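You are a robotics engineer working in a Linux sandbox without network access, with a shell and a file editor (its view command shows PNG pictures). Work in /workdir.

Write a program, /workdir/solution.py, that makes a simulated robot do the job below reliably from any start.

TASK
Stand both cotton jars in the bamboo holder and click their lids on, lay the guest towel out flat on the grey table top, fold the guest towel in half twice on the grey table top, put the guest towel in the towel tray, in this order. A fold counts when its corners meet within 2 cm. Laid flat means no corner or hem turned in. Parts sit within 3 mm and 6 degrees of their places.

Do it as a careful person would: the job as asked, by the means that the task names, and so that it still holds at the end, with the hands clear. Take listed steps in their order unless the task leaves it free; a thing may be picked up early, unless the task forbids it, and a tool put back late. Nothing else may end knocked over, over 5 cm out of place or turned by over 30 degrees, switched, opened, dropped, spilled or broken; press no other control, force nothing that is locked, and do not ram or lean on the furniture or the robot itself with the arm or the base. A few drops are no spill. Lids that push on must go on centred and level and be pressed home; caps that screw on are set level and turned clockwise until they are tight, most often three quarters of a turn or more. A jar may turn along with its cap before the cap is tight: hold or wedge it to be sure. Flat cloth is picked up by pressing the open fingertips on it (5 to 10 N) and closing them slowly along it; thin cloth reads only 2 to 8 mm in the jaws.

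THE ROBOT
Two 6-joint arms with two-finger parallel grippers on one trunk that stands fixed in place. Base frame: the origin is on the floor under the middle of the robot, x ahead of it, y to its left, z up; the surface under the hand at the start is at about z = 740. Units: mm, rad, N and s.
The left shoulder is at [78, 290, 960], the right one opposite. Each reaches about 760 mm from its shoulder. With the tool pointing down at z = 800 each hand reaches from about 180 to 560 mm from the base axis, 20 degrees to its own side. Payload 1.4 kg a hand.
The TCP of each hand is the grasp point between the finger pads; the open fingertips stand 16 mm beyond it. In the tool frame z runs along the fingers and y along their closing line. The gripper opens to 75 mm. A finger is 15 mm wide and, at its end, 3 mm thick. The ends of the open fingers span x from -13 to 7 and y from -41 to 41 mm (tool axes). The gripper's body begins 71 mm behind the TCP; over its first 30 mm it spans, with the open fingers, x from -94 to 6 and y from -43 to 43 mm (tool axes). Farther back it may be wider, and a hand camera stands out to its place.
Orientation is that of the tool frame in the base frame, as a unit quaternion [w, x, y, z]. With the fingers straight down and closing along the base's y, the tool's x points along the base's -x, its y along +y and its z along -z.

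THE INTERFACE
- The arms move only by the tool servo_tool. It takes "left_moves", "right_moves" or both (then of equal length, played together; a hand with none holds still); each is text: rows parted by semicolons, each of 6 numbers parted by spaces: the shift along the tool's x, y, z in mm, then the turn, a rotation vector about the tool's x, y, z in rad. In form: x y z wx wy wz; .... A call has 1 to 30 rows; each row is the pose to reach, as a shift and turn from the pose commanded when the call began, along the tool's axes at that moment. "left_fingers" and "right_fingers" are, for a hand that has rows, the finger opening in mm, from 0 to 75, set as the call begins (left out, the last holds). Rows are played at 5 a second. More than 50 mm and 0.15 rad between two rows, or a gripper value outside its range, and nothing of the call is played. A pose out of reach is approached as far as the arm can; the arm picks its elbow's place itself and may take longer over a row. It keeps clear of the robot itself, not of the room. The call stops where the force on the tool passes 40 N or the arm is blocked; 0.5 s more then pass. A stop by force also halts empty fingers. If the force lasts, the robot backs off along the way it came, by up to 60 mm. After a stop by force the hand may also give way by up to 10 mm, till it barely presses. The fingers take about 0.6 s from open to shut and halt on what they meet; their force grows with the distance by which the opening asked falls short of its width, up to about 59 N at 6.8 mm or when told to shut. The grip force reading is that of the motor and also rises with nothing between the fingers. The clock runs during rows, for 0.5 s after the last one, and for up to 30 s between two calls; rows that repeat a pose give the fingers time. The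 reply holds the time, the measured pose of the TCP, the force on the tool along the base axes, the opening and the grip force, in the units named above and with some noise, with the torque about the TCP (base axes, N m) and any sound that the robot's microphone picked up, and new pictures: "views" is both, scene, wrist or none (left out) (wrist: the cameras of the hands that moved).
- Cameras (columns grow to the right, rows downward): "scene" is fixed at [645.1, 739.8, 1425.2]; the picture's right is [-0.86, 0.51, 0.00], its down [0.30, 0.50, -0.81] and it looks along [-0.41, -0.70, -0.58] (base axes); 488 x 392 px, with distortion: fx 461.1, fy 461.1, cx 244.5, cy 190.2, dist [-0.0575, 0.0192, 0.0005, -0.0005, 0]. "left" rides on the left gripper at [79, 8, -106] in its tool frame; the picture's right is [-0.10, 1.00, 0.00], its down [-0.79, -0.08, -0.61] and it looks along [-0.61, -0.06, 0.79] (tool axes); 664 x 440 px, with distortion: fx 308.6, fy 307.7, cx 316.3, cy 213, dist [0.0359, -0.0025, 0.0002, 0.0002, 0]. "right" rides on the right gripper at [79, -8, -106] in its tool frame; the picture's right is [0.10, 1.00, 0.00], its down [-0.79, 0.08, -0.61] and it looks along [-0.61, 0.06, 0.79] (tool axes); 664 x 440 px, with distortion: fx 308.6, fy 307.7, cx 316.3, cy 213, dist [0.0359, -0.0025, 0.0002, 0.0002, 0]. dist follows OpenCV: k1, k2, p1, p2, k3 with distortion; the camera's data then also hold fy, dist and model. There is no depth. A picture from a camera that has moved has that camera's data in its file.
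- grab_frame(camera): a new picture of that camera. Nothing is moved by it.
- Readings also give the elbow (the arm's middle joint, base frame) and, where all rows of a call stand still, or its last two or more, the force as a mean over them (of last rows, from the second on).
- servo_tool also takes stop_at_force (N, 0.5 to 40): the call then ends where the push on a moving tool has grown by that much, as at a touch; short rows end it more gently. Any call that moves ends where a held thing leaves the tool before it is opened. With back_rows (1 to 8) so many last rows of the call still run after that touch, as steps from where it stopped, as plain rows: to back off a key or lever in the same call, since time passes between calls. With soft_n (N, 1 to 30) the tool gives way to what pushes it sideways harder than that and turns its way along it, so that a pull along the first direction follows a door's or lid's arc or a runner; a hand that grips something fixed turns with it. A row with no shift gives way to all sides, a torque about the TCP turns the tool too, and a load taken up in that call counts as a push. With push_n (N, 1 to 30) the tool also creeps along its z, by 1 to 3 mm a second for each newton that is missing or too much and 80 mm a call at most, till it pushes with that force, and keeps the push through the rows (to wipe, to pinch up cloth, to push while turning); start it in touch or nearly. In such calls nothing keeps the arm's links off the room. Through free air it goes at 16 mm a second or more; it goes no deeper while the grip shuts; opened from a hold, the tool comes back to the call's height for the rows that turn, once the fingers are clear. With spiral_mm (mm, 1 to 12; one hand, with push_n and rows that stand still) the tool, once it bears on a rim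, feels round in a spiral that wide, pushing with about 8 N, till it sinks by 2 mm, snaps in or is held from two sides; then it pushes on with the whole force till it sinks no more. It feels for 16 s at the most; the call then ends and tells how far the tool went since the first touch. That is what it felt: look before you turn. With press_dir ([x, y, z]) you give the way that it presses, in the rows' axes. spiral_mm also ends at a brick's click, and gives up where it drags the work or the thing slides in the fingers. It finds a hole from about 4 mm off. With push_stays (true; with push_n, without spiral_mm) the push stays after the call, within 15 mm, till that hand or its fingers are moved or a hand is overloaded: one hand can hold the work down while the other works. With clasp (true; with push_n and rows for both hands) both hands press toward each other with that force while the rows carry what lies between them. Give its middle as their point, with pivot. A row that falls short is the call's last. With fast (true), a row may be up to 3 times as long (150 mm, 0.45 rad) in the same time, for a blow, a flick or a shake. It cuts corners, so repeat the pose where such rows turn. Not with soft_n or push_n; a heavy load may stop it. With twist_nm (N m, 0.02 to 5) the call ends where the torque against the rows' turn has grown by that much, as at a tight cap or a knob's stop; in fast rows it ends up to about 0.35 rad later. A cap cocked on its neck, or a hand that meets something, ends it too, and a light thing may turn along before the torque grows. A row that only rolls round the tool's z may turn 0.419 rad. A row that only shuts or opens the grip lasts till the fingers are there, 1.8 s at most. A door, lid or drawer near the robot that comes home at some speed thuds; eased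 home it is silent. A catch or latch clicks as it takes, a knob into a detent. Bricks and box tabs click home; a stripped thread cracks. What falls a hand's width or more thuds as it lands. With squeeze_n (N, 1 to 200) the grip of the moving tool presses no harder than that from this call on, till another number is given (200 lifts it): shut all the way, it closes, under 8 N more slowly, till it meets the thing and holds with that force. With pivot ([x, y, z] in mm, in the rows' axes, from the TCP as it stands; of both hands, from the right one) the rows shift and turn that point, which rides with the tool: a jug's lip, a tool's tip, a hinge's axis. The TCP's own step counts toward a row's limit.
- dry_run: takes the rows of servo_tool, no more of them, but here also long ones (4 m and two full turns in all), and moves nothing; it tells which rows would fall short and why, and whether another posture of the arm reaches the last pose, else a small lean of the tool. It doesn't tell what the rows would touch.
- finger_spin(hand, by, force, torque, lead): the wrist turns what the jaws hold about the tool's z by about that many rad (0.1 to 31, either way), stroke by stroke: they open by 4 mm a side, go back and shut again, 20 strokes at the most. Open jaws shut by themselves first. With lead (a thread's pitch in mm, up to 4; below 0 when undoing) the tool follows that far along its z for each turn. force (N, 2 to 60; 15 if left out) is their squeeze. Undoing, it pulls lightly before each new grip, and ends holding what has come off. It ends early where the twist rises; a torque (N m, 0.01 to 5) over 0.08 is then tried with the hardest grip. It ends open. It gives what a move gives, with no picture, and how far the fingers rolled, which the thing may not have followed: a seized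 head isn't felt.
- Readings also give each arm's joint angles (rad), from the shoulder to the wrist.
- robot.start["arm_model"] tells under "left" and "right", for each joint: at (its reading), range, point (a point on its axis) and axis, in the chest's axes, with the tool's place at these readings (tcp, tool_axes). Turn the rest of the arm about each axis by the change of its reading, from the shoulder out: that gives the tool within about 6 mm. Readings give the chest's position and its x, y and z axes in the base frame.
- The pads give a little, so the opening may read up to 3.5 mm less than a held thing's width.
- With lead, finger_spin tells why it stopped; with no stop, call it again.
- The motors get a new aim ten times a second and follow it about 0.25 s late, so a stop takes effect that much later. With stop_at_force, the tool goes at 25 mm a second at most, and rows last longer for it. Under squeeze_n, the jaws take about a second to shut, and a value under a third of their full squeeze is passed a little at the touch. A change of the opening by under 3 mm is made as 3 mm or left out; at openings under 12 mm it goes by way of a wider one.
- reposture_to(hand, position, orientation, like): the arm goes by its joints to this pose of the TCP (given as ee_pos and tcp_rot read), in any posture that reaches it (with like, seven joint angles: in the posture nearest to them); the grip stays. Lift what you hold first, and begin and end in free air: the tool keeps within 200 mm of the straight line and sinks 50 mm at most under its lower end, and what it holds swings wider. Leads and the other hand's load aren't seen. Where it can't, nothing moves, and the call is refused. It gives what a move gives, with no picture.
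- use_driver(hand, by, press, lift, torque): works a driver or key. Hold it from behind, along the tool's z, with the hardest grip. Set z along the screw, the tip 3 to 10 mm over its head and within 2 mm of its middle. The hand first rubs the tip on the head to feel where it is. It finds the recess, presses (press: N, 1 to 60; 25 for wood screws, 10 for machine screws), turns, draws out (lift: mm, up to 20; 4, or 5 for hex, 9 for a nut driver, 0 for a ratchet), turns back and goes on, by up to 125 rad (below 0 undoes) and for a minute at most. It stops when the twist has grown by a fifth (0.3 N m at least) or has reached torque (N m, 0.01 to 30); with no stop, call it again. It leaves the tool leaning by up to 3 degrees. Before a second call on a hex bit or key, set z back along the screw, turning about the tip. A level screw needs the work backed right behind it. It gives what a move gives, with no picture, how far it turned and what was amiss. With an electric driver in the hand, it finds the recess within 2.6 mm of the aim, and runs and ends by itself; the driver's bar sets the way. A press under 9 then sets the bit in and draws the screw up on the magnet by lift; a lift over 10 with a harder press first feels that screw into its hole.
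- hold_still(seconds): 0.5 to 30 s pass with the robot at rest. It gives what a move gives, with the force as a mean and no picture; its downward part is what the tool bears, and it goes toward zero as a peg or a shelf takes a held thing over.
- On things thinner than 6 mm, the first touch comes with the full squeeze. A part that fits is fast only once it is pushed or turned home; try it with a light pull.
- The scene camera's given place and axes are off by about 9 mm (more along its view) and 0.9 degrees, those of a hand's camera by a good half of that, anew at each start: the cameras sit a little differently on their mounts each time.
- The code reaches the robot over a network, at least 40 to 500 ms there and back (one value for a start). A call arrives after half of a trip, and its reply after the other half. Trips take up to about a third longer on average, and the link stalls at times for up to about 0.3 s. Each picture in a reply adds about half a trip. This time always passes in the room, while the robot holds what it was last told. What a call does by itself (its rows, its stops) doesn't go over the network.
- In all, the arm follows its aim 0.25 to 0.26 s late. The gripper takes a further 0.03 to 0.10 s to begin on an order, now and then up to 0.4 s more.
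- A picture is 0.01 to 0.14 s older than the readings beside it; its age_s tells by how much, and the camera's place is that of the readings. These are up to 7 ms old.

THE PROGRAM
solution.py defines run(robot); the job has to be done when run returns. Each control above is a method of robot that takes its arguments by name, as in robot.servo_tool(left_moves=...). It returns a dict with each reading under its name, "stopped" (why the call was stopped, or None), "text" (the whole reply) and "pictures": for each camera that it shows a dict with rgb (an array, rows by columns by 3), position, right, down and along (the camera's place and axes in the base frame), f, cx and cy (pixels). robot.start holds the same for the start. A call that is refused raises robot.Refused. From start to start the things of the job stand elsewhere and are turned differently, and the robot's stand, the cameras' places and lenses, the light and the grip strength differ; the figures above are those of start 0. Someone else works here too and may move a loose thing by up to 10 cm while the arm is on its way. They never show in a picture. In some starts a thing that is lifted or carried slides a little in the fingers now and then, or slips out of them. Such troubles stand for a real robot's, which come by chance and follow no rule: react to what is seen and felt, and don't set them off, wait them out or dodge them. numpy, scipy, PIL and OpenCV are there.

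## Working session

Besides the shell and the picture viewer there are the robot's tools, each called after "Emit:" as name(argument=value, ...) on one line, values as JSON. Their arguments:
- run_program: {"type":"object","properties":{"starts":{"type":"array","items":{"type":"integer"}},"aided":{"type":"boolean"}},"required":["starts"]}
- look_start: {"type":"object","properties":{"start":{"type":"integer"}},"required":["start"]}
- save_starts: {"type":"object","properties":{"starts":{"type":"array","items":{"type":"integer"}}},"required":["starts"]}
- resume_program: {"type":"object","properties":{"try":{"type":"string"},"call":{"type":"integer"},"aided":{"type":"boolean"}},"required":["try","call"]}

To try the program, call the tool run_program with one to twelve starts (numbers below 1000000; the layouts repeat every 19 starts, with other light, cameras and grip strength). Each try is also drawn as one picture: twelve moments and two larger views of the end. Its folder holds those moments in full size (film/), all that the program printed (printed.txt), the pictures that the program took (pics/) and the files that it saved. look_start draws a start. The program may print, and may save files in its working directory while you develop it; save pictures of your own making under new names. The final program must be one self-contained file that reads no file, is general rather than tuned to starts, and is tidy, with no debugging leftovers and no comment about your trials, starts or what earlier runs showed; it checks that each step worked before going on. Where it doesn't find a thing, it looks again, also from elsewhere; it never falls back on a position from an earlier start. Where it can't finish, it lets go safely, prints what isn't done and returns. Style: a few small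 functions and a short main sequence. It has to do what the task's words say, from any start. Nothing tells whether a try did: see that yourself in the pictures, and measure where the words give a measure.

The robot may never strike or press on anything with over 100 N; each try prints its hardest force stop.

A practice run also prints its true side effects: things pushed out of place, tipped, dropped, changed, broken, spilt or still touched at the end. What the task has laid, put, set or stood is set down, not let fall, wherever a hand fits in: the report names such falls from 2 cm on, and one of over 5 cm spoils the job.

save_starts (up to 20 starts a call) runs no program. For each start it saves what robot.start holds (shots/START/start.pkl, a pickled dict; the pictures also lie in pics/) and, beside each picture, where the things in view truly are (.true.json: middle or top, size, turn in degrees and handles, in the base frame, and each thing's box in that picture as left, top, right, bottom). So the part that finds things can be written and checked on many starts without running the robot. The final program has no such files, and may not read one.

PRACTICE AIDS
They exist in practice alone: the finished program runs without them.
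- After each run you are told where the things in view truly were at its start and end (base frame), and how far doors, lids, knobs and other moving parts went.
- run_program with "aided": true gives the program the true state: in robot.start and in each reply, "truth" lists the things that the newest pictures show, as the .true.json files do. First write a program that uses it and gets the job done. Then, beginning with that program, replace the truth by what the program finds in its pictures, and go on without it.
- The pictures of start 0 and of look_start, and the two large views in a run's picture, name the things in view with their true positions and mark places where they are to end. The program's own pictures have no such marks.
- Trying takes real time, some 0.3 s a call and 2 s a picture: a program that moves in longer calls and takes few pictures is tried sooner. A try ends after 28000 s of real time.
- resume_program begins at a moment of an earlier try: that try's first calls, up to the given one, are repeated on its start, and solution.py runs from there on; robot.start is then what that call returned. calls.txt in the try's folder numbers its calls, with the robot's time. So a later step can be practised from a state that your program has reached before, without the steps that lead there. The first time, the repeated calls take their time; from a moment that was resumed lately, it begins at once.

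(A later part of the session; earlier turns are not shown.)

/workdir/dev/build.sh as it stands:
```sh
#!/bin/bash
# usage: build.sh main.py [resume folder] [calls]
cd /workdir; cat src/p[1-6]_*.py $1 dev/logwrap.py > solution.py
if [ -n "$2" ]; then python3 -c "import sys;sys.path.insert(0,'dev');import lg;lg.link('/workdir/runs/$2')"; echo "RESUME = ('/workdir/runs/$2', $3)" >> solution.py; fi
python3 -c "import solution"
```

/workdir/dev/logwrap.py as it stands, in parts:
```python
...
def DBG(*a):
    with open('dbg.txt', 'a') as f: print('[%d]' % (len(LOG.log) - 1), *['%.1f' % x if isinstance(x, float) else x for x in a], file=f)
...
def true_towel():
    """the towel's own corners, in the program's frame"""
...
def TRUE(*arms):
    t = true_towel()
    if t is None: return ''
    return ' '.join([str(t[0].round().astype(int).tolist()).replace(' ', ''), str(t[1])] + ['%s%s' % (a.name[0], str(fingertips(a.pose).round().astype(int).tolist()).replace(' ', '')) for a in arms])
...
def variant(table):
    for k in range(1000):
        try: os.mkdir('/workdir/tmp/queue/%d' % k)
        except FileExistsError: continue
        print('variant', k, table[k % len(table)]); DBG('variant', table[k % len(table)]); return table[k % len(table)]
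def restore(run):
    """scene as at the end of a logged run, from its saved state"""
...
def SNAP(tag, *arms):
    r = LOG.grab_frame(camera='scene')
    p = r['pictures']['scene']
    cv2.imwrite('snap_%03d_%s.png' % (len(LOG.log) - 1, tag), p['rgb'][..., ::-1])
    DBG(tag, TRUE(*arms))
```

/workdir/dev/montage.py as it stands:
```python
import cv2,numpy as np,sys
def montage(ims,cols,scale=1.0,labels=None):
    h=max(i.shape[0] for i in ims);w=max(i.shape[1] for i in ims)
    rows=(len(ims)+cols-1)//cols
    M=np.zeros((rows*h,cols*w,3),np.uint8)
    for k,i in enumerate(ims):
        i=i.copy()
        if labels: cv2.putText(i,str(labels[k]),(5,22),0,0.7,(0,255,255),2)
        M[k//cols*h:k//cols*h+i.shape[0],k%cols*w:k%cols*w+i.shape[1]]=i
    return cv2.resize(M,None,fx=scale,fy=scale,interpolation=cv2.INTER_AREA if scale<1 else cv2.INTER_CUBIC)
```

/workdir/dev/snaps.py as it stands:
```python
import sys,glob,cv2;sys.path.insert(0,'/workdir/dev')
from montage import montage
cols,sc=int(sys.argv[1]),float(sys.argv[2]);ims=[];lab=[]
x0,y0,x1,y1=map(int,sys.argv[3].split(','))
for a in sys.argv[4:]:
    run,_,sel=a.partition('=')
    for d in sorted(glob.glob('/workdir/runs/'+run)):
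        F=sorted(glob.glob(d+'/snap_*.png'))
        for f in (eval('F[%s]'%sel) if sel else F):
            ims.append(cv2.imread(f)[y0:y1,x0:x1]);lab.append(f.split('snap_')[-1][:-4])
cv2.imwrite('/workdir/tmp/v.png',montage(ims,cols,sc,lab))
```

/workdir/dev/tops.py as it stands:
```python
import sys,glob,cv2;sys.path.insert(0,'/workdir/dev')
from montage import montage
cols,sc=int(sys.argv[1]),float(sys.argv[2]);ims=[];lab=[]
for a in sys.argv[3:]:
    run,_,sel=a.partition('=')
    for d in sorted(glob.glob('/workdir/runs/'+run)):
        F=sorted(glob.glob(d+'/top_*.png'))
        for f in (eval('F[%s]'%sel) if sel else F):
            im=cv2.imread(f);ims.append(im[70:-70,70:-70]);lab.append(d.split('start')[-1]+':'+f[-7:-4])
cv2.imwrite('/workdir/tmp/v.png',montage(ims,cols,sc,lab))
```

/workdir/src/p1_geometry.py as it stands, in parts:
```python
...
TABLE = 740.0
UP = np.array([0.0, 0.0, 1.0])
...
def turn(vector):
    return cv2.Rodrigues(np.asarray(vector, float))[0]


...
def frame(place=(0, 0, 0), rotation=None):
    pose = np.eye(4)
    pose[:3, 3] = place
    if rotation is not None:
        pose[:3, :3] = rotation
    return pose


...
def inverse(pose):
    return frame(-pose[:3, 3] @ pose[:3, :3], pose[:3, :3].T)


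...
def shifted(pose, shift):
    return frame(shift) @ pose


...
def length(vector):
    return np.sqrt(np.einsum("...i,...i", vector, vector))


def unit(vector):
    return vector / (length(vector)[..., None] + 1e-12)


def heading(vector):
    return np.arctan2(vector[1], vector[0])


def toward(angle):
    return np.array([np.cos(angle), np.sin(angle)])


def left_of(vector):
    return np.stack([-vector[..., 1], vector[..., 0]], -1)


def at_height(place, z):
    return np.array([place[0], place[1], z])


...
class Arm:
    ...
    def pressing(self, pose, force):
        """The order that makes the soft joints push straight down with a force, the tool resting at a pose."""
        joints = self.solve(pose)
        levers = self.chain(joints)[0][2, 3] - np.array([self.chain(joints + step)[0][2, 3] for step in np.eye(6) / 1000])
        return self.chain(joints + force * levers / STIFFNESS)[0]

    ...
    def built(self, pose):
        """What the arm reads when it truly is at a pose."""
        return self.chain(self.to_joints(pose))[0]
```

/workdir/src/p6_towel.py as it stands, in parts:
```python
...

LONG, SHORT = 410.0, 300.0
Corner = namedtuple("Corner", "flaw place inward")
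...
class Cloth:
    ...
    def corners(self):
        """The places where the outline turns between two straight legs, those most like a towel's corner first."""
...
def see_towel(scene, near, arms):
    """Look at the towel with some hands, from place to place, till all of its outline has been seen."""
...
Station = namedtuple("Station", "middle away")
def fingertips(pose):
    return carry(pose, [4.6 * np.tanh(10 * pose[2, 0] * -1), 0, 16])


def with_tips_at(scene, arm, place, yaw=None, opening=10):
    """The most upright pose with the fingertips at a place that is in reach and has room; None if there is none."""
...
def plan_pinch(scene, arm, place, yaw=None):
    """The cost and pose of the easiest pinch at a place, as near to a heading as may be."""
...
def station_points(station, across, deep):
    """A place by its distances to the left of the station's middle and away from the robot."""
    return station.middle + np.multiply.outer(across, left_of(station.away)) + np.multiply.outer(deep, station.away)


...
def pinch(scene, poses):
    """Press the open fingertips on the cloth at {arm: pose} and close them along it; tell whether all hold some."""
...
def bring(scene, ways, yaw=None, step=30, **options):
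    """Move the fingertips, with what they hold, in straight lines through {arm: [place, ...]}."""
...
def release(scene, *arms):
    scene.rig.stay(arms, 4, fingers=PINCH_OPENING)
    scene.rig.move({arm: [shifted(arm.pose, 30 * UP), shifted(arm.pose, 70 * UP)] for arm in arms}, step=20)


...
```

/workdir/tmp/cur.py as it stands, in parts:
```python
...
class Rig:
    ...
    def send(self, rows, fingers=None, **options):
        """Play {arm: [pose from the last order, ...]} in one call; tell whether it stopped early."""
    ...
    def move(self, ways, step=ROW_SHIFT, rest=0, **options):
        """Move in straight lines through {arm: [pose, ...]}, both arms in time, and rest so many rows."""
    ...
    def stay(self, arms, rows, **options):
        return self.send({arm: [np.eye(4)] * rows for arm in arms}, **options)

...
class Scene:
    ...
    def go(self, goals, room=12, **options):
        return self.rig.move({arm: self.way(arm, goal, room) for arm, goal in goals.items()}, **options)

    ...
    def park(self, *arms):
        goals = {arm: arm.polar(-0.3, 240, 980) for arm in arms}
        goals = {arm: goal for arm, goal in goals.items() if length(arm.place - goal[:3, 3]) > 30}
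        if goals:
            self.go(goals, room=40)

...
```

View /workdir/tmp/v.png

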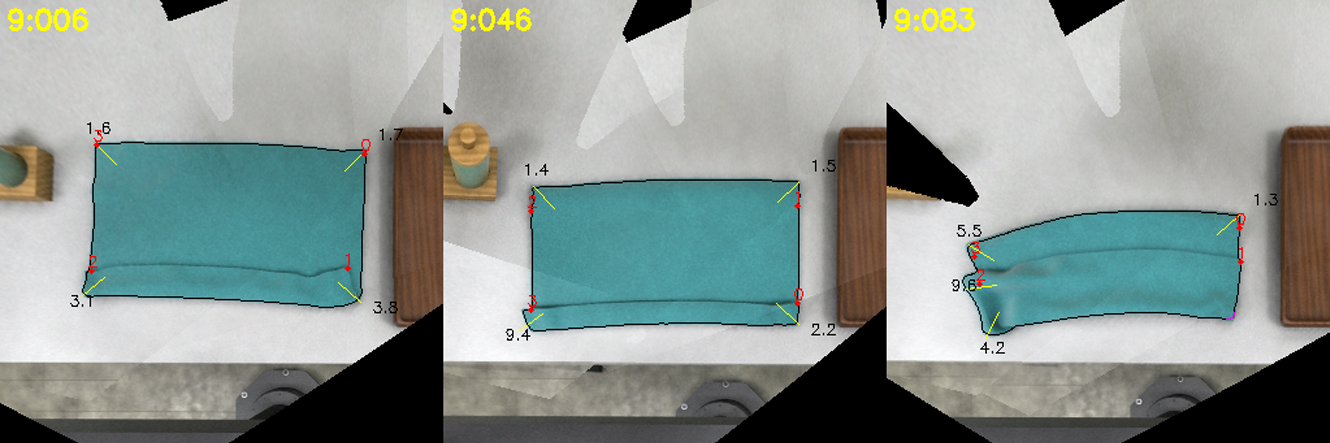

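```bash
cd /workdir; sed -i 's/^LONG, SHORT = 410.0, 300.0/LONG, SHORT = 412.0, 288.0/' src/p6_towel.py; cat > dev/e8.py <<'EOF'

def far_true(cloth, station):
    T = true_towel()[0][:, :2]
    far = T[np.argsort(-(T - station.middle) @ station.away)[:2]]
    far = far[np.argsort(-far @ left_of(station.away))]
    return [min([c.place for c in cloth.corners() if length(c.place - p) < 15] + [p + 1e-3], key=lambda c: -length(c - p)) for p in far]

def edge_grips(a, b, V, sign=1):
    along = unit(b - a); normal = left_of(along) * sign
    return a + V['s'] * along - V['e'] * normal, b - V['s'] * along - V['e'] * normal, heading(left_of(along))

def run(robot):
    global PRESS, PINCH_OPENING
    rig, scene = restore('019_start9')
    station = Station(np.array([430.0, -50]), toward(0))
    arms = rig.arms
    cloth = see_towel(scene, station.middle, arms)
    for V in (dict(e=12, s=32, op=54),):
        PRESS, PINCH_OPENING = 9, V['op']
        a, b = far_true(cloth, station)
        p, q, yaw = edge_grips(a, b, V)
        if not pinch(scene, {arm: plan_pinch(scene, arm, g, yaw)[1] for arm, g in zip(arms, (p, q))}):
            release(scene, *arms); continue
        span = 412 - 2 * V['s'] - 6
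        at = lambda deep, height: {arm: [at_height(station_points(station, arm.side * span / 2, d), TABLE + h) for d, h in zip(deep, height)] for arm in arms}
        bring(scene, at([60, -40, -130], [170, 270, 320]), 0); SNAP('hang', *arms)
        for d, h in ((-120, 260), (-50, 195), (40, 110), (110, 35), (132, 5)):
            bring(scene, at([d], [h]), 0, step=20); SNAP('%d_%d' % (d, h), *arms)
        release(scene, *arms)
        SNAP('released')
        cloth = see_towel(scene, station.middle, arms)
        DBG([c.place for c in cloth.corners()])
EOF
dev/build.sh dev/e8.py
```

```text
(no output)
```

Emit:
resume_program(try="019_start9", call=130, aided=true)

```text
start 9: the program ran to its end; ended at 383 s after 37 calls; force stops 0; side effects: none; picture: runs/023_start9/film.png
truly, at the start (base frame, mm): bamboo holder middle [525.0, 292.0, 750.0], turned -91.0 degrees; cotton bud jar middle [339.0, 170.0, 775.0], turned 154.0 degrees; cotton pad jar middle [630.0, 260.0, 775.0], turned 59.0 degrees; bamboo lid middle [412.0, 359.0, 754.0], turned -68.0 degrees; bamboo lid middle [436.0, 237.0, 754.0], turned -45.0 degrees; guest towel middle [453.0, -78.0, 759.0], its own corners [[406.0, -113.0, 743.0], [519.0, -169.0, 743.0], [523.0, 89.0, 743.0], [333.0, -101.0, 762.0]], 35% lying open; grey table top top [588.0, -50.0, 740.0], turned -90.0 degrees; tray top [438.0, -425.0, 746.0], turned -90.0 degrees
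truly, at the end (base frame, mm): bamboo holder middle [524.0, 292.0, 750.0], turned -92.0 degrees; cotton bud jar middle [524.0, 334.0, 783.0], turned -177.0 degrees; cotton pad jar middle [521.0, 249.0, 783.0], turned 55.0 degrees; bamboo lid middle [521.0, 249.0, 826.0], turned -84.0 degrees; bamboo lid middle [524.0, 334.0, 826.0], turned -32.0 degrees; guest towel middle [437.0, -37.0, 744.0], its own corners [[569.0, -243.0, 743.0], [309.0, -243.0, 743.0], [289.0, 169.0, 743.0], [579.0, 161.0, 744.0]], 95% lying open; grey table top top [588.0, -50.0, 740.0], turned -90.0 degrees; tray top [438.0, -425.0, 746.0], turned -90.0 degrees; towel tray middle [438.0, -425.0, 752.0], turned -90.0 degrees
calls 38 clock 382.9 real 92
```

```bash
cd /workdir; cat runs/023_start9/dbg.txt; python3 dev/snaps.py 7 0.9 110,60,340,300 023_start9; cp tmp/v.png tmp/v1.png; python3 dev/tops.py 3 1 "023_start9"; cat > dev/stack.py <<'EOF'
import cv2,numpy as np
a,b=cv2.imread('/workdir/tmp/v1.png'),cv2.imread('/workdir/tmp/v.png');w=max(a.shape[1],b.shape[1])
cv2.imwrite('/workdir/tmp/v.png',np.vstack([np.pad(i,((0,0),(0,w-i.shape[1]),(0,0))) for i in (a,b)]))
EOF
python3 dev/stack.py
```

```text
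[8] seen 4 views [[553,-271,753],[378,-243,749],[373,150,753],[569,141,745]] 0.83
[12] closed tilt 12 [-1.2 -8.8  1.3] fz 7.2 op 4.1 tilt 6 [ 0.4 10.   2.1] fz 6.0 op 3.5
[13] lifted [4.1, 3.5] [[558,-235,750],[385,-242,749],[373,150,753],[565,108,743]] 0.77 l[553,102,761] r[551,-227,764]
[15] hang [[312,-220,1047],[285,-239,792],[263,161,812],[318,119,1044]] 0.21 l[301,112,1061] r[302,-211,1058]
[17] -120_260 [[318,-223,987],[310,-241,743],[256,166,762],[321,121,983]] 0.16 l[312,113,1002] r[311,-214,1000]
[19] -50_195 [[384,-221,920],[303,-244,743],[278,168,743],[390,124,917]] 0.36 l[382,115,936] r[380,-214,935]
[21] 40_110 [[475,-222,835],[303,-244,743],[283,167,743],[481,123,831]] 0.65 l[473,116,850] r[471,-215,851]
[23] 110_35 [[546,-222,758],[303,-244,743],[284,167,743],[552,119,754]] 0.87 l[538,117,774] r[539,-215,774]
[25] 132_5 [[564,-224,742],[303,-244,743],[285,168,743],[571,131,743]] 0.93 l[561,117,745] r[561,-215,748]
[28] released [[563,-245,743],[303,-244,743],[285,168,743],[575,159,744]] 0.95
[37] seen 3 views [[563,-245,743],[303,-244,743],[285,168,743],[575,159,744]] 0.95
[37] [array([ 306.1, -244.4]), array([578., 158.]), array([287.5, 165. ])]
```

View /workdir/tmp/v.png

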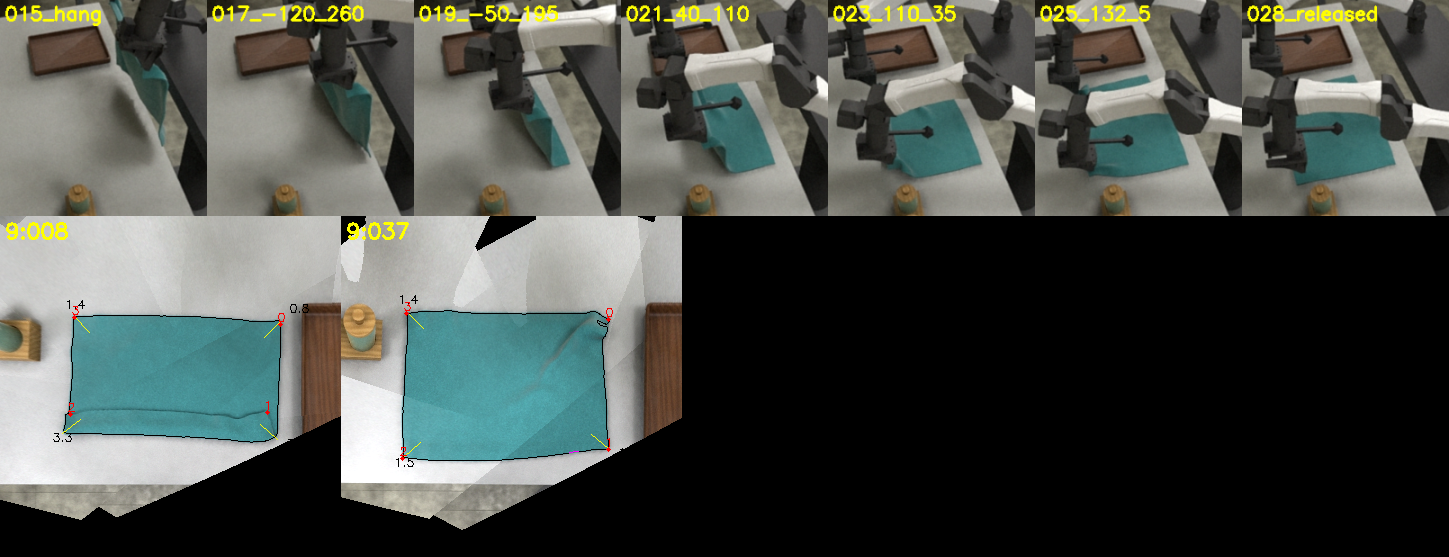

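```bash
cd /workdir; ls runs/023_start9/pics | grep -v json | tr '\n' ' '; python3 - <<'EOF'
import cv2,glob,numpy as np
F=sorted(glob.glob('/workdir/runs/023_start9/pics/*right.png'))[-2:]
cv2.imwrite('/workdir/tmp/v.png',np.hstack([cv2.imread(f) for f in F]))
EOF
tail -2 runs/023_start9/calls.txt
```

```text
162_right.png 164_right.png 166_right.png 168_right.png 170_right.png 178_scene.png 180_scene.png 182_scene.png 184_scene.png 186_scene.png 188_scene.png 191_scene.png 194_right.png 197_left.png 201_right.png 166 382.0 s servo_tool
167 382.9 s servo_tool
```

View /workdir/tmp/v.png

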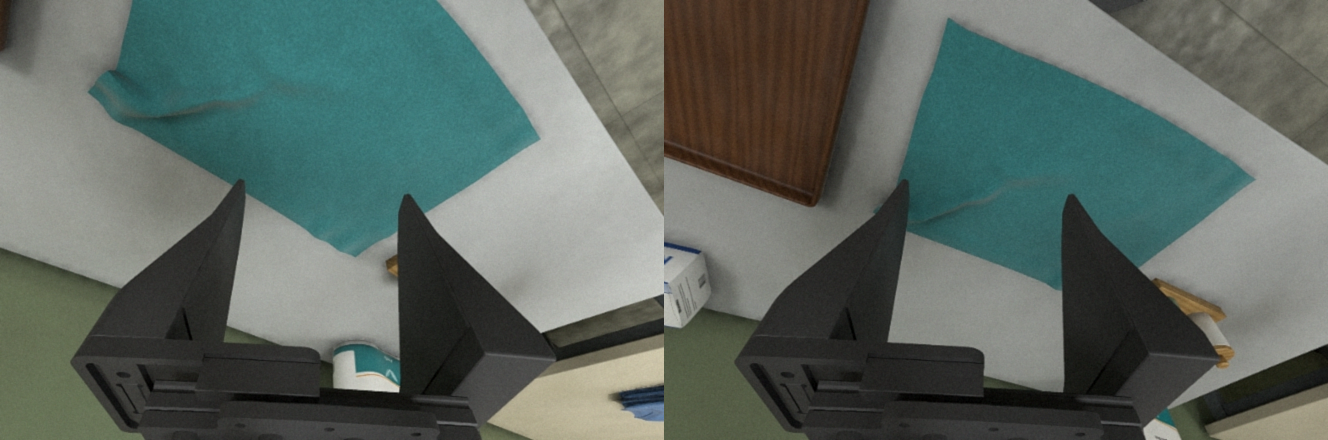

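```bash
cd /workdir; cat > dev/lib8.py <<'EOF'

def corners_true(cloth, station):
    """far left, far right, near left, near right"""
    T = true_towel()[0][:, :2]
    T = T[np.argsort(-(T - station.middle) @ station.away)]
    T = np.vstack([h[np.argsort(-h @ left_of(station.away))] for h in (T[:2], T[2:])])
    return np.array([min([c.place for c in cloth.corners() if length(c.place - p) < 15] + [p + 1e-3], key=lambda c: -length(c - p)) for p in T])

def edge_grips(a, b, V, sign=1):
    along = unit(b - a); normal = left_of(along) * sign
    return a + V['s'] * along - V['e'] * normal, b - V['s'] * along - V['e'] * normal, heading(left_of(along))

def stroke(scene, ways, force=4):
    rig = scene.rig
    poses = {arm: with_tips_at(scene, arm, at_height(a, TABLE + 3)) for arm, (a, b) in ways.items()}
    scene.go({arm: shifted(pose, 60 * UP) for arm, pose in poses.items()}, room=50, fingers=8)
    rig.move({arm: [shifted(pose, z * UP) for z in (12, 5, 0)] for arm, pose in poses.items()}, step=20)
    count = int(max(length(b - a) for a, b in ways.values()) / 6) + 1
    rows = {}
    for arm, (a, b) in ways.items():
        path = [shifted(poses[arm], at_height(b - a, 0) * s) for s in np.r_[0, 0, np.linspace(0, 1, count), 1]]
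        rows[arm] = [inverse(arm.order) @ arm.pressing(arm.built(p), force) for p in path]
    rig.send(rows)
    DBG('stroked', [a.force for a in ways], TRUE(*ways))
    rig.move({arm: [shifted(arm.pose, 15 * UP), shifted(arm.pose, 60 * UP)] for arm in ways}, step=15)
    DBG('stroked', TRUE())
EOF
cat dev/lib8.py > dev/e9.py; cat >> dev/e9.py <<'EOF'

def run(robot):
    global PRESS, PINCH_OPENING
    rig, scene = restore('023_start9')
    station = Station(np.array([430.0, -50]), toward(0))
    arms = rig.arms; left, right = arms
    V = variant([dict(e=4, s=30, op=50, short=35, h=10), dict(e=10, s=36, op=60, short=45, h=10), dict(e=4, s=30, op=50, short=55, h=45)])
    cloth = see_towel(scene, station.middle, arms)
    C = corners_true(cloth, station)
    u = unit(C[1] - C[2])
    stroke(scene, {left: (C[2] + 45 * u, C[2] + 20 * u), right: (C[1] - 22 * u, C[1] + 12 * u)})
    cloth = see_towel(scene, station.middle, arms)
    C = corners_true(cloth, station); DBG(C.tolist())
    PRESS, PINCH_OPENING = 9, V['op']
    p, q, yaw = edge_grips(C[0], C[1], V)
    if not pinch(scene, {arm: plan_pinch(scene, arm, g, yaw)[1] for arm, g in zip(arms, (p, q))}):
        release(scene, *arms); return
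    p2, q2, _ = edge_grips(C[2], C[3], dict(V, e=-V['short']))
    for s, h in ((0.25, 75), (0.5, 100), (0.75, 80), (0.93, 50), (1, V['h'])):
        bring(scene, {arm: [at_height(g + (g2 - g) * s, TABLE + h)] for arm, g, g2 in zip(arms, (p, q), (p2, q2))}, yaw, step=15)
        SNAP('%s' % s, *arms)
    rig.stay(arms, 4, fingers=75); SNAP('open', *arms)
    rig.move({arm: [shifted(arm.pose, 30 * UP), shifted(arm.pose, 70 * UP)] for arm in arms}, step=20)
    SNAP('released')
    see_towel(scene, station.middle - [70, 0], arms)
EOF
rm -rf tmp/queue; mkdir tmp/queue; dev/build.sh dev/e9.py
cat > dev/both.sh <<'EOF'
#!/bin/bash
cd /workdir; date; for r in $1; do cat runs/$r/dbg.txt runs/$r/err.txt 2>/dev/null; done; python3 dev/snaps.py ${2:-7} 0.9 ${3:-130,80,360,300} $1; cp tmp/v.png tmp/v1.png; python3 dev/tops.py 4 1.1 $1; python3 dev/stack.py
EOF
chmod +x dev/both.sh
```

```text
(no output)
```

Emit:
resume_program(try="023_start9", call=167, aided=true)

```text
start 9: the program ran to its end; ended at 474 s after 50 calls; force stops 0; side effects: none; picture: runs/024_start9/film.png
truly, at the start (base frame, mm): bamboo holder middle [525.0, 292.0, 750.0], turned -91.0 degrees; cotton bud jar middle [339.0, 170.0, 775.0], turned 154.0 degrees; cotton pad jar middle [630.0, 260.0, 775.0], turned 59.0 degrees; bamboo lid middle [412.0, 359.0, 754.0], turned -68.0 degrees; bamboo lid middle [436.0, 237.0, 754.0], turned -45.0 degrees; guest towel middle [453.0, -78.0, 759.0], its own corners [[406.0, -113.0, 743.0], [519.0, -169.0, 743.0], [523.0, 89.0, 743.0], [333.0, -101.0, 762.0]], 35% lying open; grey table top top [588.0, -50.0, 740.0], turned -90.0 degrees; tray top [438.0, -425.0, 746.0], turned -90.0 degrees
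truly, at the end (base frame, mm): bamboo holder middle [524.0, 292.0, 750.0], turned -92.0 degrees; cotton bud jar middle [524.0, 334.0, 783.0], turned -177.0 degrees; cotton pad jar middle [521.0, 249.0, 783.0], turned 55.0 degrees; bamboo lid middle [521.0, 249.0, 826.0], turned -84.0 degrees; bamboo lid middle [524.0, 334.0, 826.0], turned -32.0 degrees; guest towel middle [347.0, -39.0, 747.0], its own corners [[335.0, -230.0, 765.0], [292.0, -236.0, 743.0], [275.0, 159.0, 743.0], [312.0, 157.0, 768.0]], 44% lying open; grey table top top [588.0, -50.0, 740.0], turned -90.0 degrees; tray top [438.0, -425.0, 746.0], turned -90.0 degrees; towel tray middle [438.0, -425.0, 752.0], turned -90.0 degrees
variant 0 {'e': 4, 's': 30, 'op': 50, 'short': 35, 'h': 10}
calls 51 clock 474.3 real 108
```

```bash
cd /workdir; dev/both.sh 024_start9
```

```text
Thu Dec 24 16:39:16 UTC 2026
[0] variant {'e': 4, 's': 30, 'op': 50, 'short': 35, 'h': 10}
[8] seen 4 views [[563,-245,743],[303,-244,743],[285,168,743],[575,159,744]] 0.95
[11] stroked [array([ 4.6, -4.9, 11.8]), array([-11.9,  -0.1,   5.9])] [[579,-264,742],[293,-240,743],[279,176,744],[574,151,745]] 0.97 l[305,140,743] r[573,-247,743]
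[12] stroked [[575,-258,743],[290,-237,743],[281,170,743],[572,151,745]] 0.95
[23] seen 4 views [[575,-258,743],[290,-237,743],[281,170,743],[572,151,745]] 0.95
[23] [[574.7752335361071, 148.72747936918333], [580.0063133550201, -259.69773317521657], [281.42702807545425, 170.0547405951514], [293.6048388067967, -237.08501439658505]]
[27] closed tilt 18 [-0.4 -9.3  0.4] fz 10.3 op 3.8 tilt 12 [-1.2  7.2  2. ] fz 6.1 op 3.5
[28] lifted [3.5, 3.5] [[576,-228,747],[290,-237,743],[287,166,743],[572,116,743]] 0.92 l[570,109,761] r[574,-222,762]
[30] 0.25 [[508,-219,795],[290,-237,743],[287,166,743],[507,120,793]] 0.74 l[509,116,811] r[513,-216,813]
[32] 0.5 [[448,-213,821],[290,-237,743],[285,166,743],[440,128,820]] 0.55 l[447,122,837] r[452,-210,839]
[34] 0.75 [[388,-208,801],[290,-237,743],[282,166,743],[378,134,802]] 0.49 l[383,128,819] r[391,-206,819]
[36] 0.93 [[345,-204,772],[290,-237,743],[281,167,743],[333,141,777]] 0.45 l[336,132,792] r[346,-200,791]
[38] 1 [[338,-210,746],[290,-239,743],[280,169,743],[324,145,751]] 0.45 l[321,133,753] r[332,-201,752]
[40] open [[334,-229,760],[286,-234,743],[271,157,743],[320,138,755]] 0.43 l[314,149,751] r[328,-213,751]
[42] released [[329,-232,764],[286,-237,743],[271,158,743],[308,157,766]] 0.44
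[50] seen 3 views [[329,-231,765],[286,-237,743],[271,158,743],[308,156,768]] 0.44
```

View /workdir/tmp/v.png

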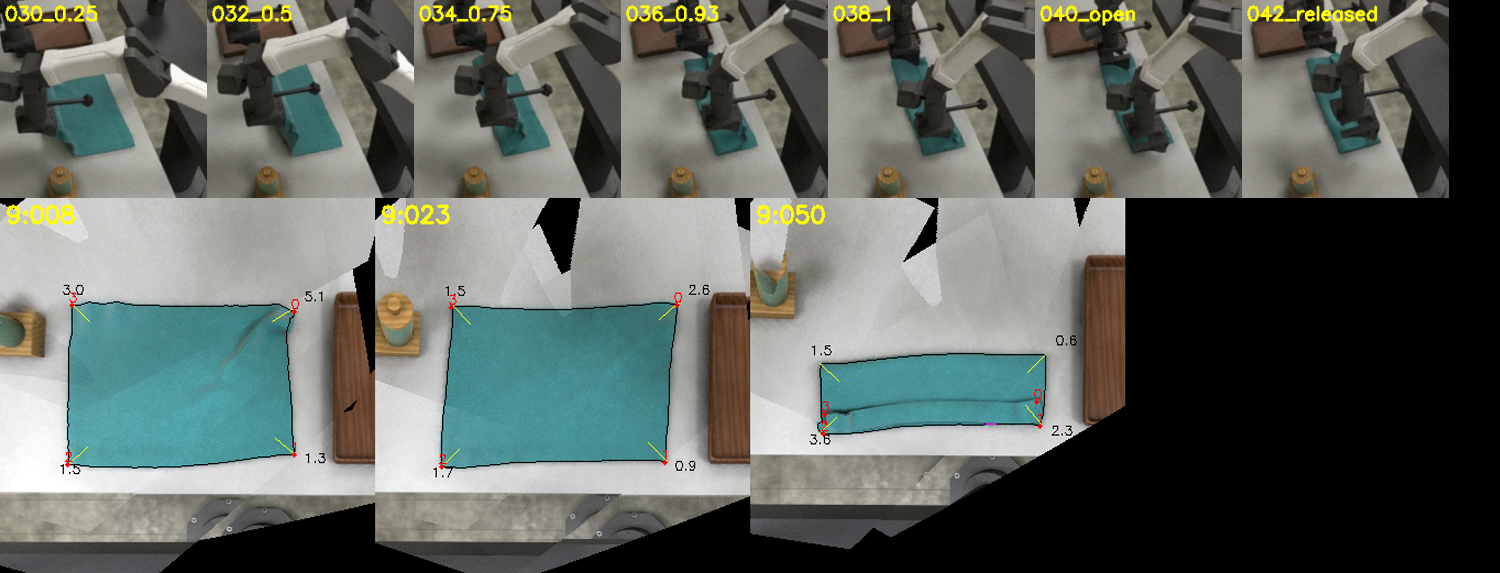

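```bash
cd /workdir; cat >> dev/lib8.py <<'EOF'

def slide(scene, poses, ways, step=15, **k):
    """fingertips through places with fixed orientation"""
    return scene.rig.move({arm: [shifted(poses[arm], p - fingertips(poses[arm])) for p in way] for arm, way in ways.items()}, step, **k)
EOF
cat dev/lib8.py > dev/e10.py; cat >> dev/e10.py <<'EOF'

def run(robot):
    global PRESS, PINCH_OPENING
    rig, scene = restore('024_start9')
    station = Station(np.array([430.0, -50]), toward(0))
    arms = rig.arms; left, right = arms
    V = dict(e=12, op=50)
    C = np.array([[574.8, 148.7], [580.0, -259.7], [281.4, 170.1], [293.6, -237.1]])
    PRESS, PINCH_OPENING = 9, V['op']
    a, b = (C[0] + C[2]) / 2, (C[1] + C[3]) / 2
    u = unit(b - a); n = left_of(u)
    G = {left: a + V['e'] * u, right: b - V['e'] * u}
    poses = {left: plan_pinch(scene, left, G[left], heading(u))[1], right: plan_pinch(scene, right, G[right], heading(-u))[1]}
    DBG([np.degrees(heading(p[:, 1])) for p in poses.values()])
    if not pinch(scene, poses):
        release(scene, *arms); return
    for d, h in ((0, 70), (-20, 140), (0, 118), (30, 90), (75, 45), (115, 12)):
        slide(scene, poses, {arm: [at_height(G[arm] + n * (d - 60), TABLE + h)] for arm in arms})
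        SNAP('%d_%d' % (d, h), *arms)
    release(scene, *arms)
    SNAP('released')
    cloth = see_towel(scene, station.middle, arms)
    mid, size, ang = cv2.minAreaRect(cloth.outline.astype(np.float32)); DBG(mid, size, ang)
    g = np.array(mid) - n * 20
    scene.park(left)
    PINCH_OPENING = 60
    poses = {right: plan_pinch(scene, right, g, heading(n))[1]}
    if not pinch(scene, poses):
        release(scene, right); return
    for d, h in ((0, 100), (-70, 200), (-50, 175), (0, 125), (60, 65), (110, 15)):
        slide(scene, poses, {right: [at_height(g + u * d, TABLE + h)]})
        SNAP('%d_%d' % (d, h), right)
    release(scene, right)
    SNAP('released')
    cloth = see_towel(scene, station.middle, arms)
EOF
dev/build.sh dev/e10.py
```

```text
(no output)
```

Emit:
resume_program(try="024_start9", call=190, aided=true)

```text
start 9: the program ran to its end; ended at 514 s after 53 calls; force stops 0; side effects: none; picture: runs/025_start9/film.png
truly, at the start (base frame, mm): bamboo holder middle [525.0, 292.0, 750.0], turned -91.0 degrees; cotton bud jar middle [339.0, 170.0, 775.0], turned 154.0 degrees; cotton pad jar middle [630.0, 260.0, 775.0], turned 59.0 degrees; bamboo lid middle [412.0, 359.0, 754.0], turned -68.0 degrees; bamboo lid middle [436.0, 237.0, 754.0], turned -45.0 degrees; guest towel middle [453.0, -78.0, 759.0], its own corners [[406.0, -113.0, 743.0], [519.0, -169.0, 743.0], [523.0, 89.0, 743.0], [333.0, -101.0, 762.0]], 35% lying open; grey table top top [588.0, -50.0, 740.0], turned -90.0 degrees; tray top [438.0, -425.0, 746.0], turned -90.0 degrees
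truly, at the end (base frame, mm): bamboo holder middle [524.0, 292.0, 750.0], turned -92.0 degrees; cotton bud jar middle [524.0, 334.0, 783.0], turned -177.0 degrees; cotton pad jar middle [521.0, 249.0, 783.0], turned 55.0 degrees; bamboo lid middle [521.0, 249.0, 826.0], turned -84.0 degrees; bamboo lid middle [524.0, 334.0, 826.0], turned -32.0 degrees; guest towel middle [430.0, -57.0, 758.0], its own corners [[447.0, -91.0, 743.0], [365.0, -85.0, 743.0], [344.0, 62.0, 743.0], [391.0, 60.0, 743.0]], 26% lying open; grey table top top [588.0, -50.0, 740.0], turned -90.0 degrees; tray top [438.0, -425.0, 746.0], turned -90.0 degrees; towel tray middle [438.0, -425.0, 752.0], turned -90.0 degrees
calls 54 clock 513.9 real 151
```

```bash
cd /workdir; dev/both.sh 025_start9
```

```text
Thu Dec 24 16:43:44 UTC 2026
[0] [np.float64(1.2221620341589698), np.float64(-178.77783796584103)]
[4] closed tilt 0 [-2.1  0.9  1.5] fz 10.4 op 4.3 tilt 0 [ 3.2 -0.4  1.6] fz 11.2 op 4.3
[5] lifted [4.3, 4.3] [[561,-256,746],[311,-246,743],[302,168,743],[551,160,745]] 0.91 l[427,146,760] r[436,-236,761]
[7] 0_70 [[480,-254,744],[310,-247,743],[300,168,743],[470,162,745]] 0.64 l[369,146,807] r[377,-238,807]
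[9] -20_140 [[379,-255,748],[341,-246,746],[338,165,746],[364,158,746]] 0.21 l[349,147,876] r[357,-240,877]
[11] 0_118 [[397,-254,743],[337,-248,743],[330,167,743],[357,156,743]] 0.26 l[367,146,858] r[375,-239,857]
[13] 30_90 [[402,-253,743],[325,-245,743],[312,164,743],[363,159,743]] 0.34 l[397,147,830] r[405,-238,829]
[15] 75_45 [[410,-251,743],[332,-248,743],[324,167,743],[373,158,743]] 0.46 l[441,147,785] r[450,-236,784]
[17] 115_12 [[436,-248,743],[359,-246,743],[353,168,743],[403,160,743]] 0.48 l[481,149,754] r[488,-234,753]
[20] released [[436,-248,744],[356,-245,743],[352,168,743],[402,160,743]] 0.5
[29] seen 3 views [[436,-248,744],[356,-245,743],[352,168,743],[402,160,743]] 0.5
[29] (426.46331787109375, -39.94316101074219) (164.7717742919922, 424.99090576171875) 0.9
[33] closed tilt 0 [-3.6 -2.2  7.2] fz 11.9 op 11.9
[34] lifted [10.7] [[428,-226,744],[349,-220,743],[340,145,743],[388,143,743]] 0.44 r[406,-40,761]
[36] 0_100 [[435,-185,743],[355,-176,743],[341,107,743],[390,108,743]] 0.36 r[407,-40,835]
[38] -70_200 [[444,-93,743],[362,-86,743],[344,80,743],[394,86,743]] 0.24 r[406,-4,889]
[40] -50_175 [[444,-92,743],[362,-87,743],[344,81,743],[394,85,743]] 0.23 r[403,-4,888]
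[42] 0_125 [[444,-92,744],[362,-89,743],[345,82,743],[394,82,743]] 0.23 r[406,-40,867]
[44] 60_65 [[444,-93,744],[361,-90,743],[345,77,743],[392,74,743]] 0.25 r[407,-101,806]
[46] 110_15 [[443,-113,742],[360,-112,743],[332,34,743],[379,36,743]] 0.25 r[410,-144,762]
[49] released [[442,-92,743],[360,-86,743],[340,61,743],[387,59,743]] 0.26
[53] seen 2 views [[442,-92,743],[360,-86,743],[340,61,743],[387,59,743]] 0.26
```

View /workdir/tmp/v.png

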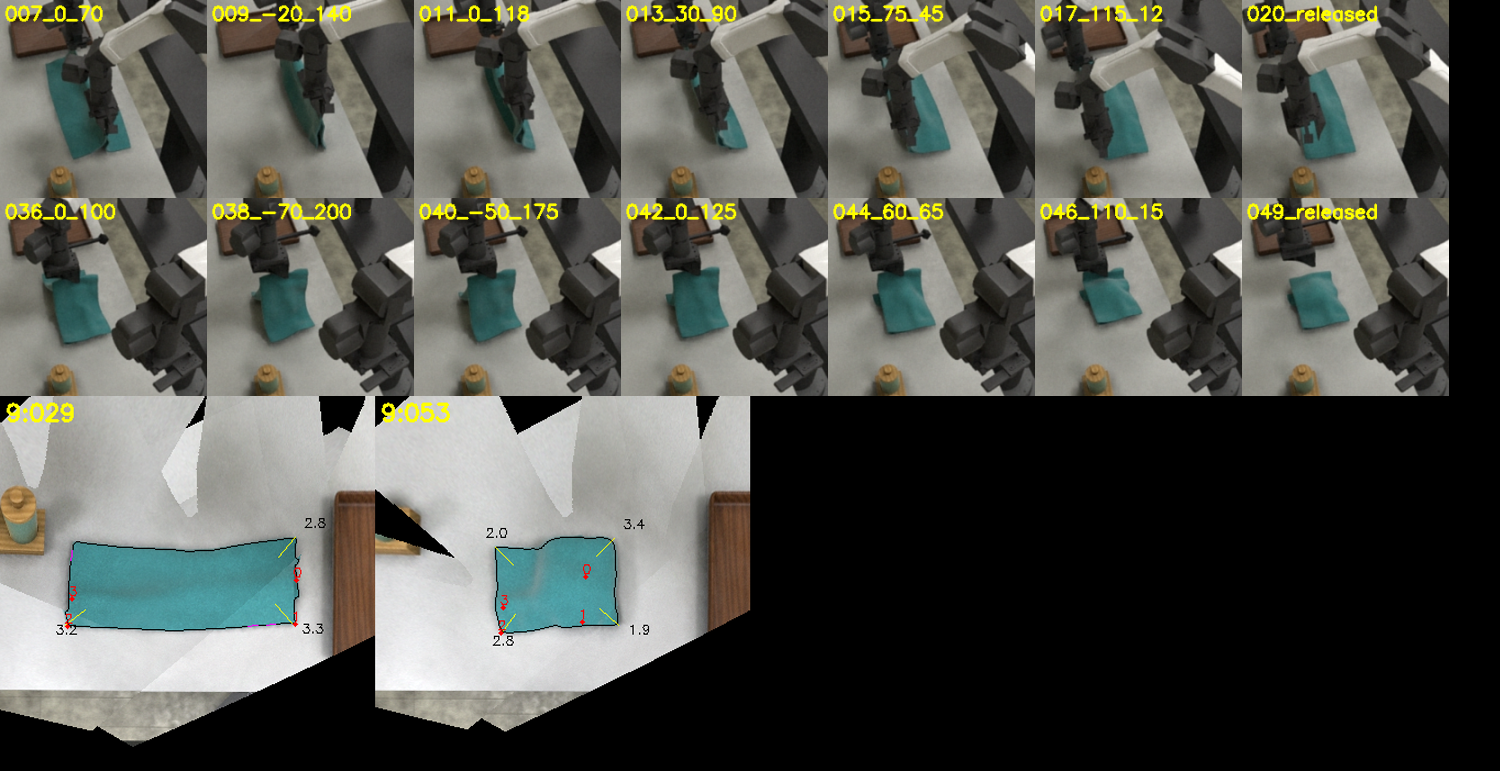

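```bash
cd /workdir; cat dev/lib8.py > dev/e11.py; cat >> dev/e11.py <<'EOF'

def run(robot):
    global PRESS, PINCH_OPENING
    rig, scene = restore('024_start9')
    station = Station(np.array([430.0, -50]), toward(0))
    arms = rig.arms; left, right = arms
    V = variant([dict(e=10, op=44, s=29, short=46), dict(e=10, op=36, s=24, short=38)])
    C = np.array([[574.8, 148.7], [580.0, -259.7], [281.4, 170.1], [293.6, -237.1]])
    PRESS, PINCH_OPENING = 9, V['op']
    u = unit(C[3] - C[2]); n = left_of(u)
    G = {left: C[2] + V['e'] * u + V['s'] * n, right: C[3] - V['e'] * u + V['s'] * n}
    H = {left: C[0] + (V['e'] + 2) * u - V['short'] * n, right: C[1] - (V['e'] + 2) * u - V['short'] * n}
    poses = {left: plan_pinch(scene, left, G[left], heading(u))[1], right: plan_pinch(scene, right, G[right], heading(-u))[1]}
    DBG([np.degrees(heading(p[:, 1])) for p in poses.values()])
    if not pinch(scene, poses):
        release(scene, *arms); return
    for s, h, t in ((0.25, 60, 0), (0.5, 85, 0), (0.75, 65, 0.15), (0.93, 30, 0.2), (1, 9, 0.2)):
        tilted = {arm: frame(rotation=turn(at_height(u, 0) * t)) @ p for arm, p in poses.items()}
        slide(scene, tilted, {arm: [at_height(G[arm] + (H[arm] - G[arm]) * s, TABLE + h)] for arm in arms})
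        SNAP('%s' % s, *arms)
    rig.stay(arms, 4, fingers=40); SNAP('open', *arms)
    rig.move({arm: [shifted(arm.pose, 30 * UP), shifted(arm.pose, 70 * UP)] for arm in arms}, step=20)
    SNAP('released')
    cloth = see_towel(scene, station.middle + [70, 0], arms)
    box = cv2.boxPoints(cv2.minAreaRect(cloth.outline.astype(np.float32))); DBG(box.tolist())
    box = box[np.argsort(box[:, 1])]
    a, b = box[:2].mean(0), box[2:].mean(0)
    u = unit(b - a)
    scene.park(left)
    PINCH_OPENING = 54
    g, h2 = a + 38 * u, b - 55 * u
    yaw = heading(-left_of(u))
    poses = {right: plan_pinch(scene, right, g, yaw)[1]}
    if not pinch(scene, poses):
        release(scene, right); return
    for s, h in ((0.25, 90), (0.5, 130), (0.75, 100), (0.93, 45), (1, 18)):
        bring(scene, {right: [at_height(g + (h2 - g) * s, TABLE + h)]}, yaw, step=15)
        SNAP('%s' % s, right)
    rig.stay([right], 4, fingers=50); SNAP('open', right)
    rig.move({arm: [shifted(arm.pose, 30 * UP), shifted(arm.pose, 70 * UP)] for arm in [right]}, step=20)
    SNAP('released')
    cloth = see_towel(scene, station.middle + [70, 100], arms)
EOF
rm -rf tmp/queue; mkdir tmp/queue; dev/build.sh dev/e11.py
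```

```text
(no output)
```

Emit:
resume_program(try="024_start9", call=190, aided=true)

```text
start 9: the program ran to its end; ended at 518 s after 54 calls; force stops 0; side effects: none; picture: runs/026_start9/film.png
truly, at the start (base frame, mm): bamboo holder middle [525.0, 292.0, 750.0], turned -91.0 degrees; cotton bud jar middle [339.0, 170.0, 775.0], turned 154.0 degrees; cotton pad jar middle [630.0, 260.0, 775.0], turned 59.0 degrees; bamboo lid middle [412.0, 359.0, 754.0], turned -68.0 degrees; bamboo lid middle [436.0, 237.0, 754.0], turned -45.0 degrees; guest towel middle [453.0, -78.0, 759.0], its own corners [[406.0, -113.0, 743.0], [519.0, -169.0, 743.0], [523.0, 89.0, 743.0], [333.0, -101.0, 762.0]], 35% lying open; grey table top top [588.0, -50.0, 740.0], turned -90.0 degrees; tray top [438.0, -425.0, 746.0], turned -90.0 degrees
truly, at the end (base frame, mm): bamboo holder middle [524.0, 292.0, 750.0], turned -92.0 degrees; cotton bud jar middle [524.0, 334.0, 783.0], turned -177.0 degrees; cotton pad jar middle [521.0, 249.0, 783.0], turned 55.0 degrees; bamboo lid middle [521.0, 249.0, 826.0], turned -84.0 degrees; bamboo lid middle [524.0, 334.0, 826.0], turned -32.0 degrees; guest towel middle [511.0, 31.0, 754.0], its own corners [[572.0, -74.0, 749.0], [565.0, 125.0, 786.0], [583.0, 128.0, 743.0], [552.0, 154.0, 745.0]], 29% lying open; grey table top top [588.0, -50.0, 740.0], turned -90.0 degrees; tray top [438.0, -425.0, 746.0], turned -90.0 degrees; towel tray middle [438.0, -425.0, 752.0], turned -90.0 degrees
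variant 0 {'e': 10, 'op': 44, 's': 29, 'short': 46}
calls 55 clock 517.5 real 196
```

```bash
cd /workdir; dev/both.sh 026_start9 7 90,80,320,300
```

```text
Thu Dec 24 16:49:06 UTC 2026
[0] variant {'e': 10, 'op': 44, 's': 29, 'short': 46}
[0] [np.float64(1.7161087157195998), np.float64(-178.28389128428043)]
[4] closed tilt 0 [2.7 0.5 2.2] fz 10.6 op 4.1 tilt 0 [ 2.9 -0.7  2.3] fz 13.7 op 4.1
[5] lifted [4.1, 3.8] [[564,-253,746],[307,-229,747],[302,169,743],[553,163,745]] 0.93 l[311,161,762] r[323,-226,762]
[7] 0.25 [[564,-253,745],[359,-233,783],[357,162,779],[553,163,745]] 0.74 l[364,155,798] r[374,-231,798]
[9] 0.5 [[567,-252,744],[413,-239,809],[412,155,805],[553,163,745]] 0.59 l[419,148,824] r[428,-237,823]
[11] 0.75 [[567,-252,744],[463,-243,786],[464,149,785],[553,163,745]] 0.53 l[469,141,804] r[477,-242,802]
[13] 0.93 [[573,-252,746],[496,-247,756],[500,144,754],[553,163,745]] 0.49 l[510,137,770] r[514,-245,768]
[15] 1 [[578,-254,748],[513,-251,748],[507,143,748],[553,163,745]] 0.49 l[527,135,751] r[532,-248,752]
[17] open [[561,-254,750],[496,-251,751],[498,142,748],[545,161,745]] 0.48 l[534,134,753] r[533,-247,755]
[19] released [[564,-253,747],[560,-259,752],[577,133,743],[547,161,745]] 0.51
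[28] seen 4 views [[564,-253,747],[560,-259,752],[577,133,743],[547,161,745]] 0.51
[28] [[419.998046875, 169.9852294921875], [420.00469970703125, -263.9673767089844], [574.0028076171875, -263.9649963378906], [573.9961547851562, 169.98760986328125]]
[32] closed tilt 0 [ 0.3 -0.9  4.4] fz 10.3 op 4.6
[33] lifted [4.6] [[539,-255,746],[543,-258,762],[579,122,743],[549,151,745]] 0.48 r[497,-226,762]
[35] 0.25 [[579,-145,762],[541,-176,835],[579,122,743],[549,151,745]] 0.42 r[498,-139,826]
[37] 0.5 [[584,-133,751],[534,-93,887],[579,122,743],[549,151,745]] 0.37 r[497,-55,867]
[39] 0.75 [[577,-113,748],[533,-8,866],[579,123,743],[549,151,745]] 0.31 r[497,31,840]
[41] 0.93 [[572,-85,748],[528,51,818],[579,123,743],[549,152,745]] 0.29 r[497,90,785]
[43] 1 [[564,-71,749],[525,75,796],[579,134,743],[547,161,745]] 0.28 r[498,113,760]
[45] open [[567,-76,749],[558,120,789],[579,126,743],[547,152,745]] 0.29 r[499,116,760]
[47] released [[567,-76,749],[561,123,786],[579,126,743],[548,152,745]] 0.29
[54] seen 3 views [[567,-76,749],[561,123,786],[579,126,743],[548,152,745]] 0.29
```

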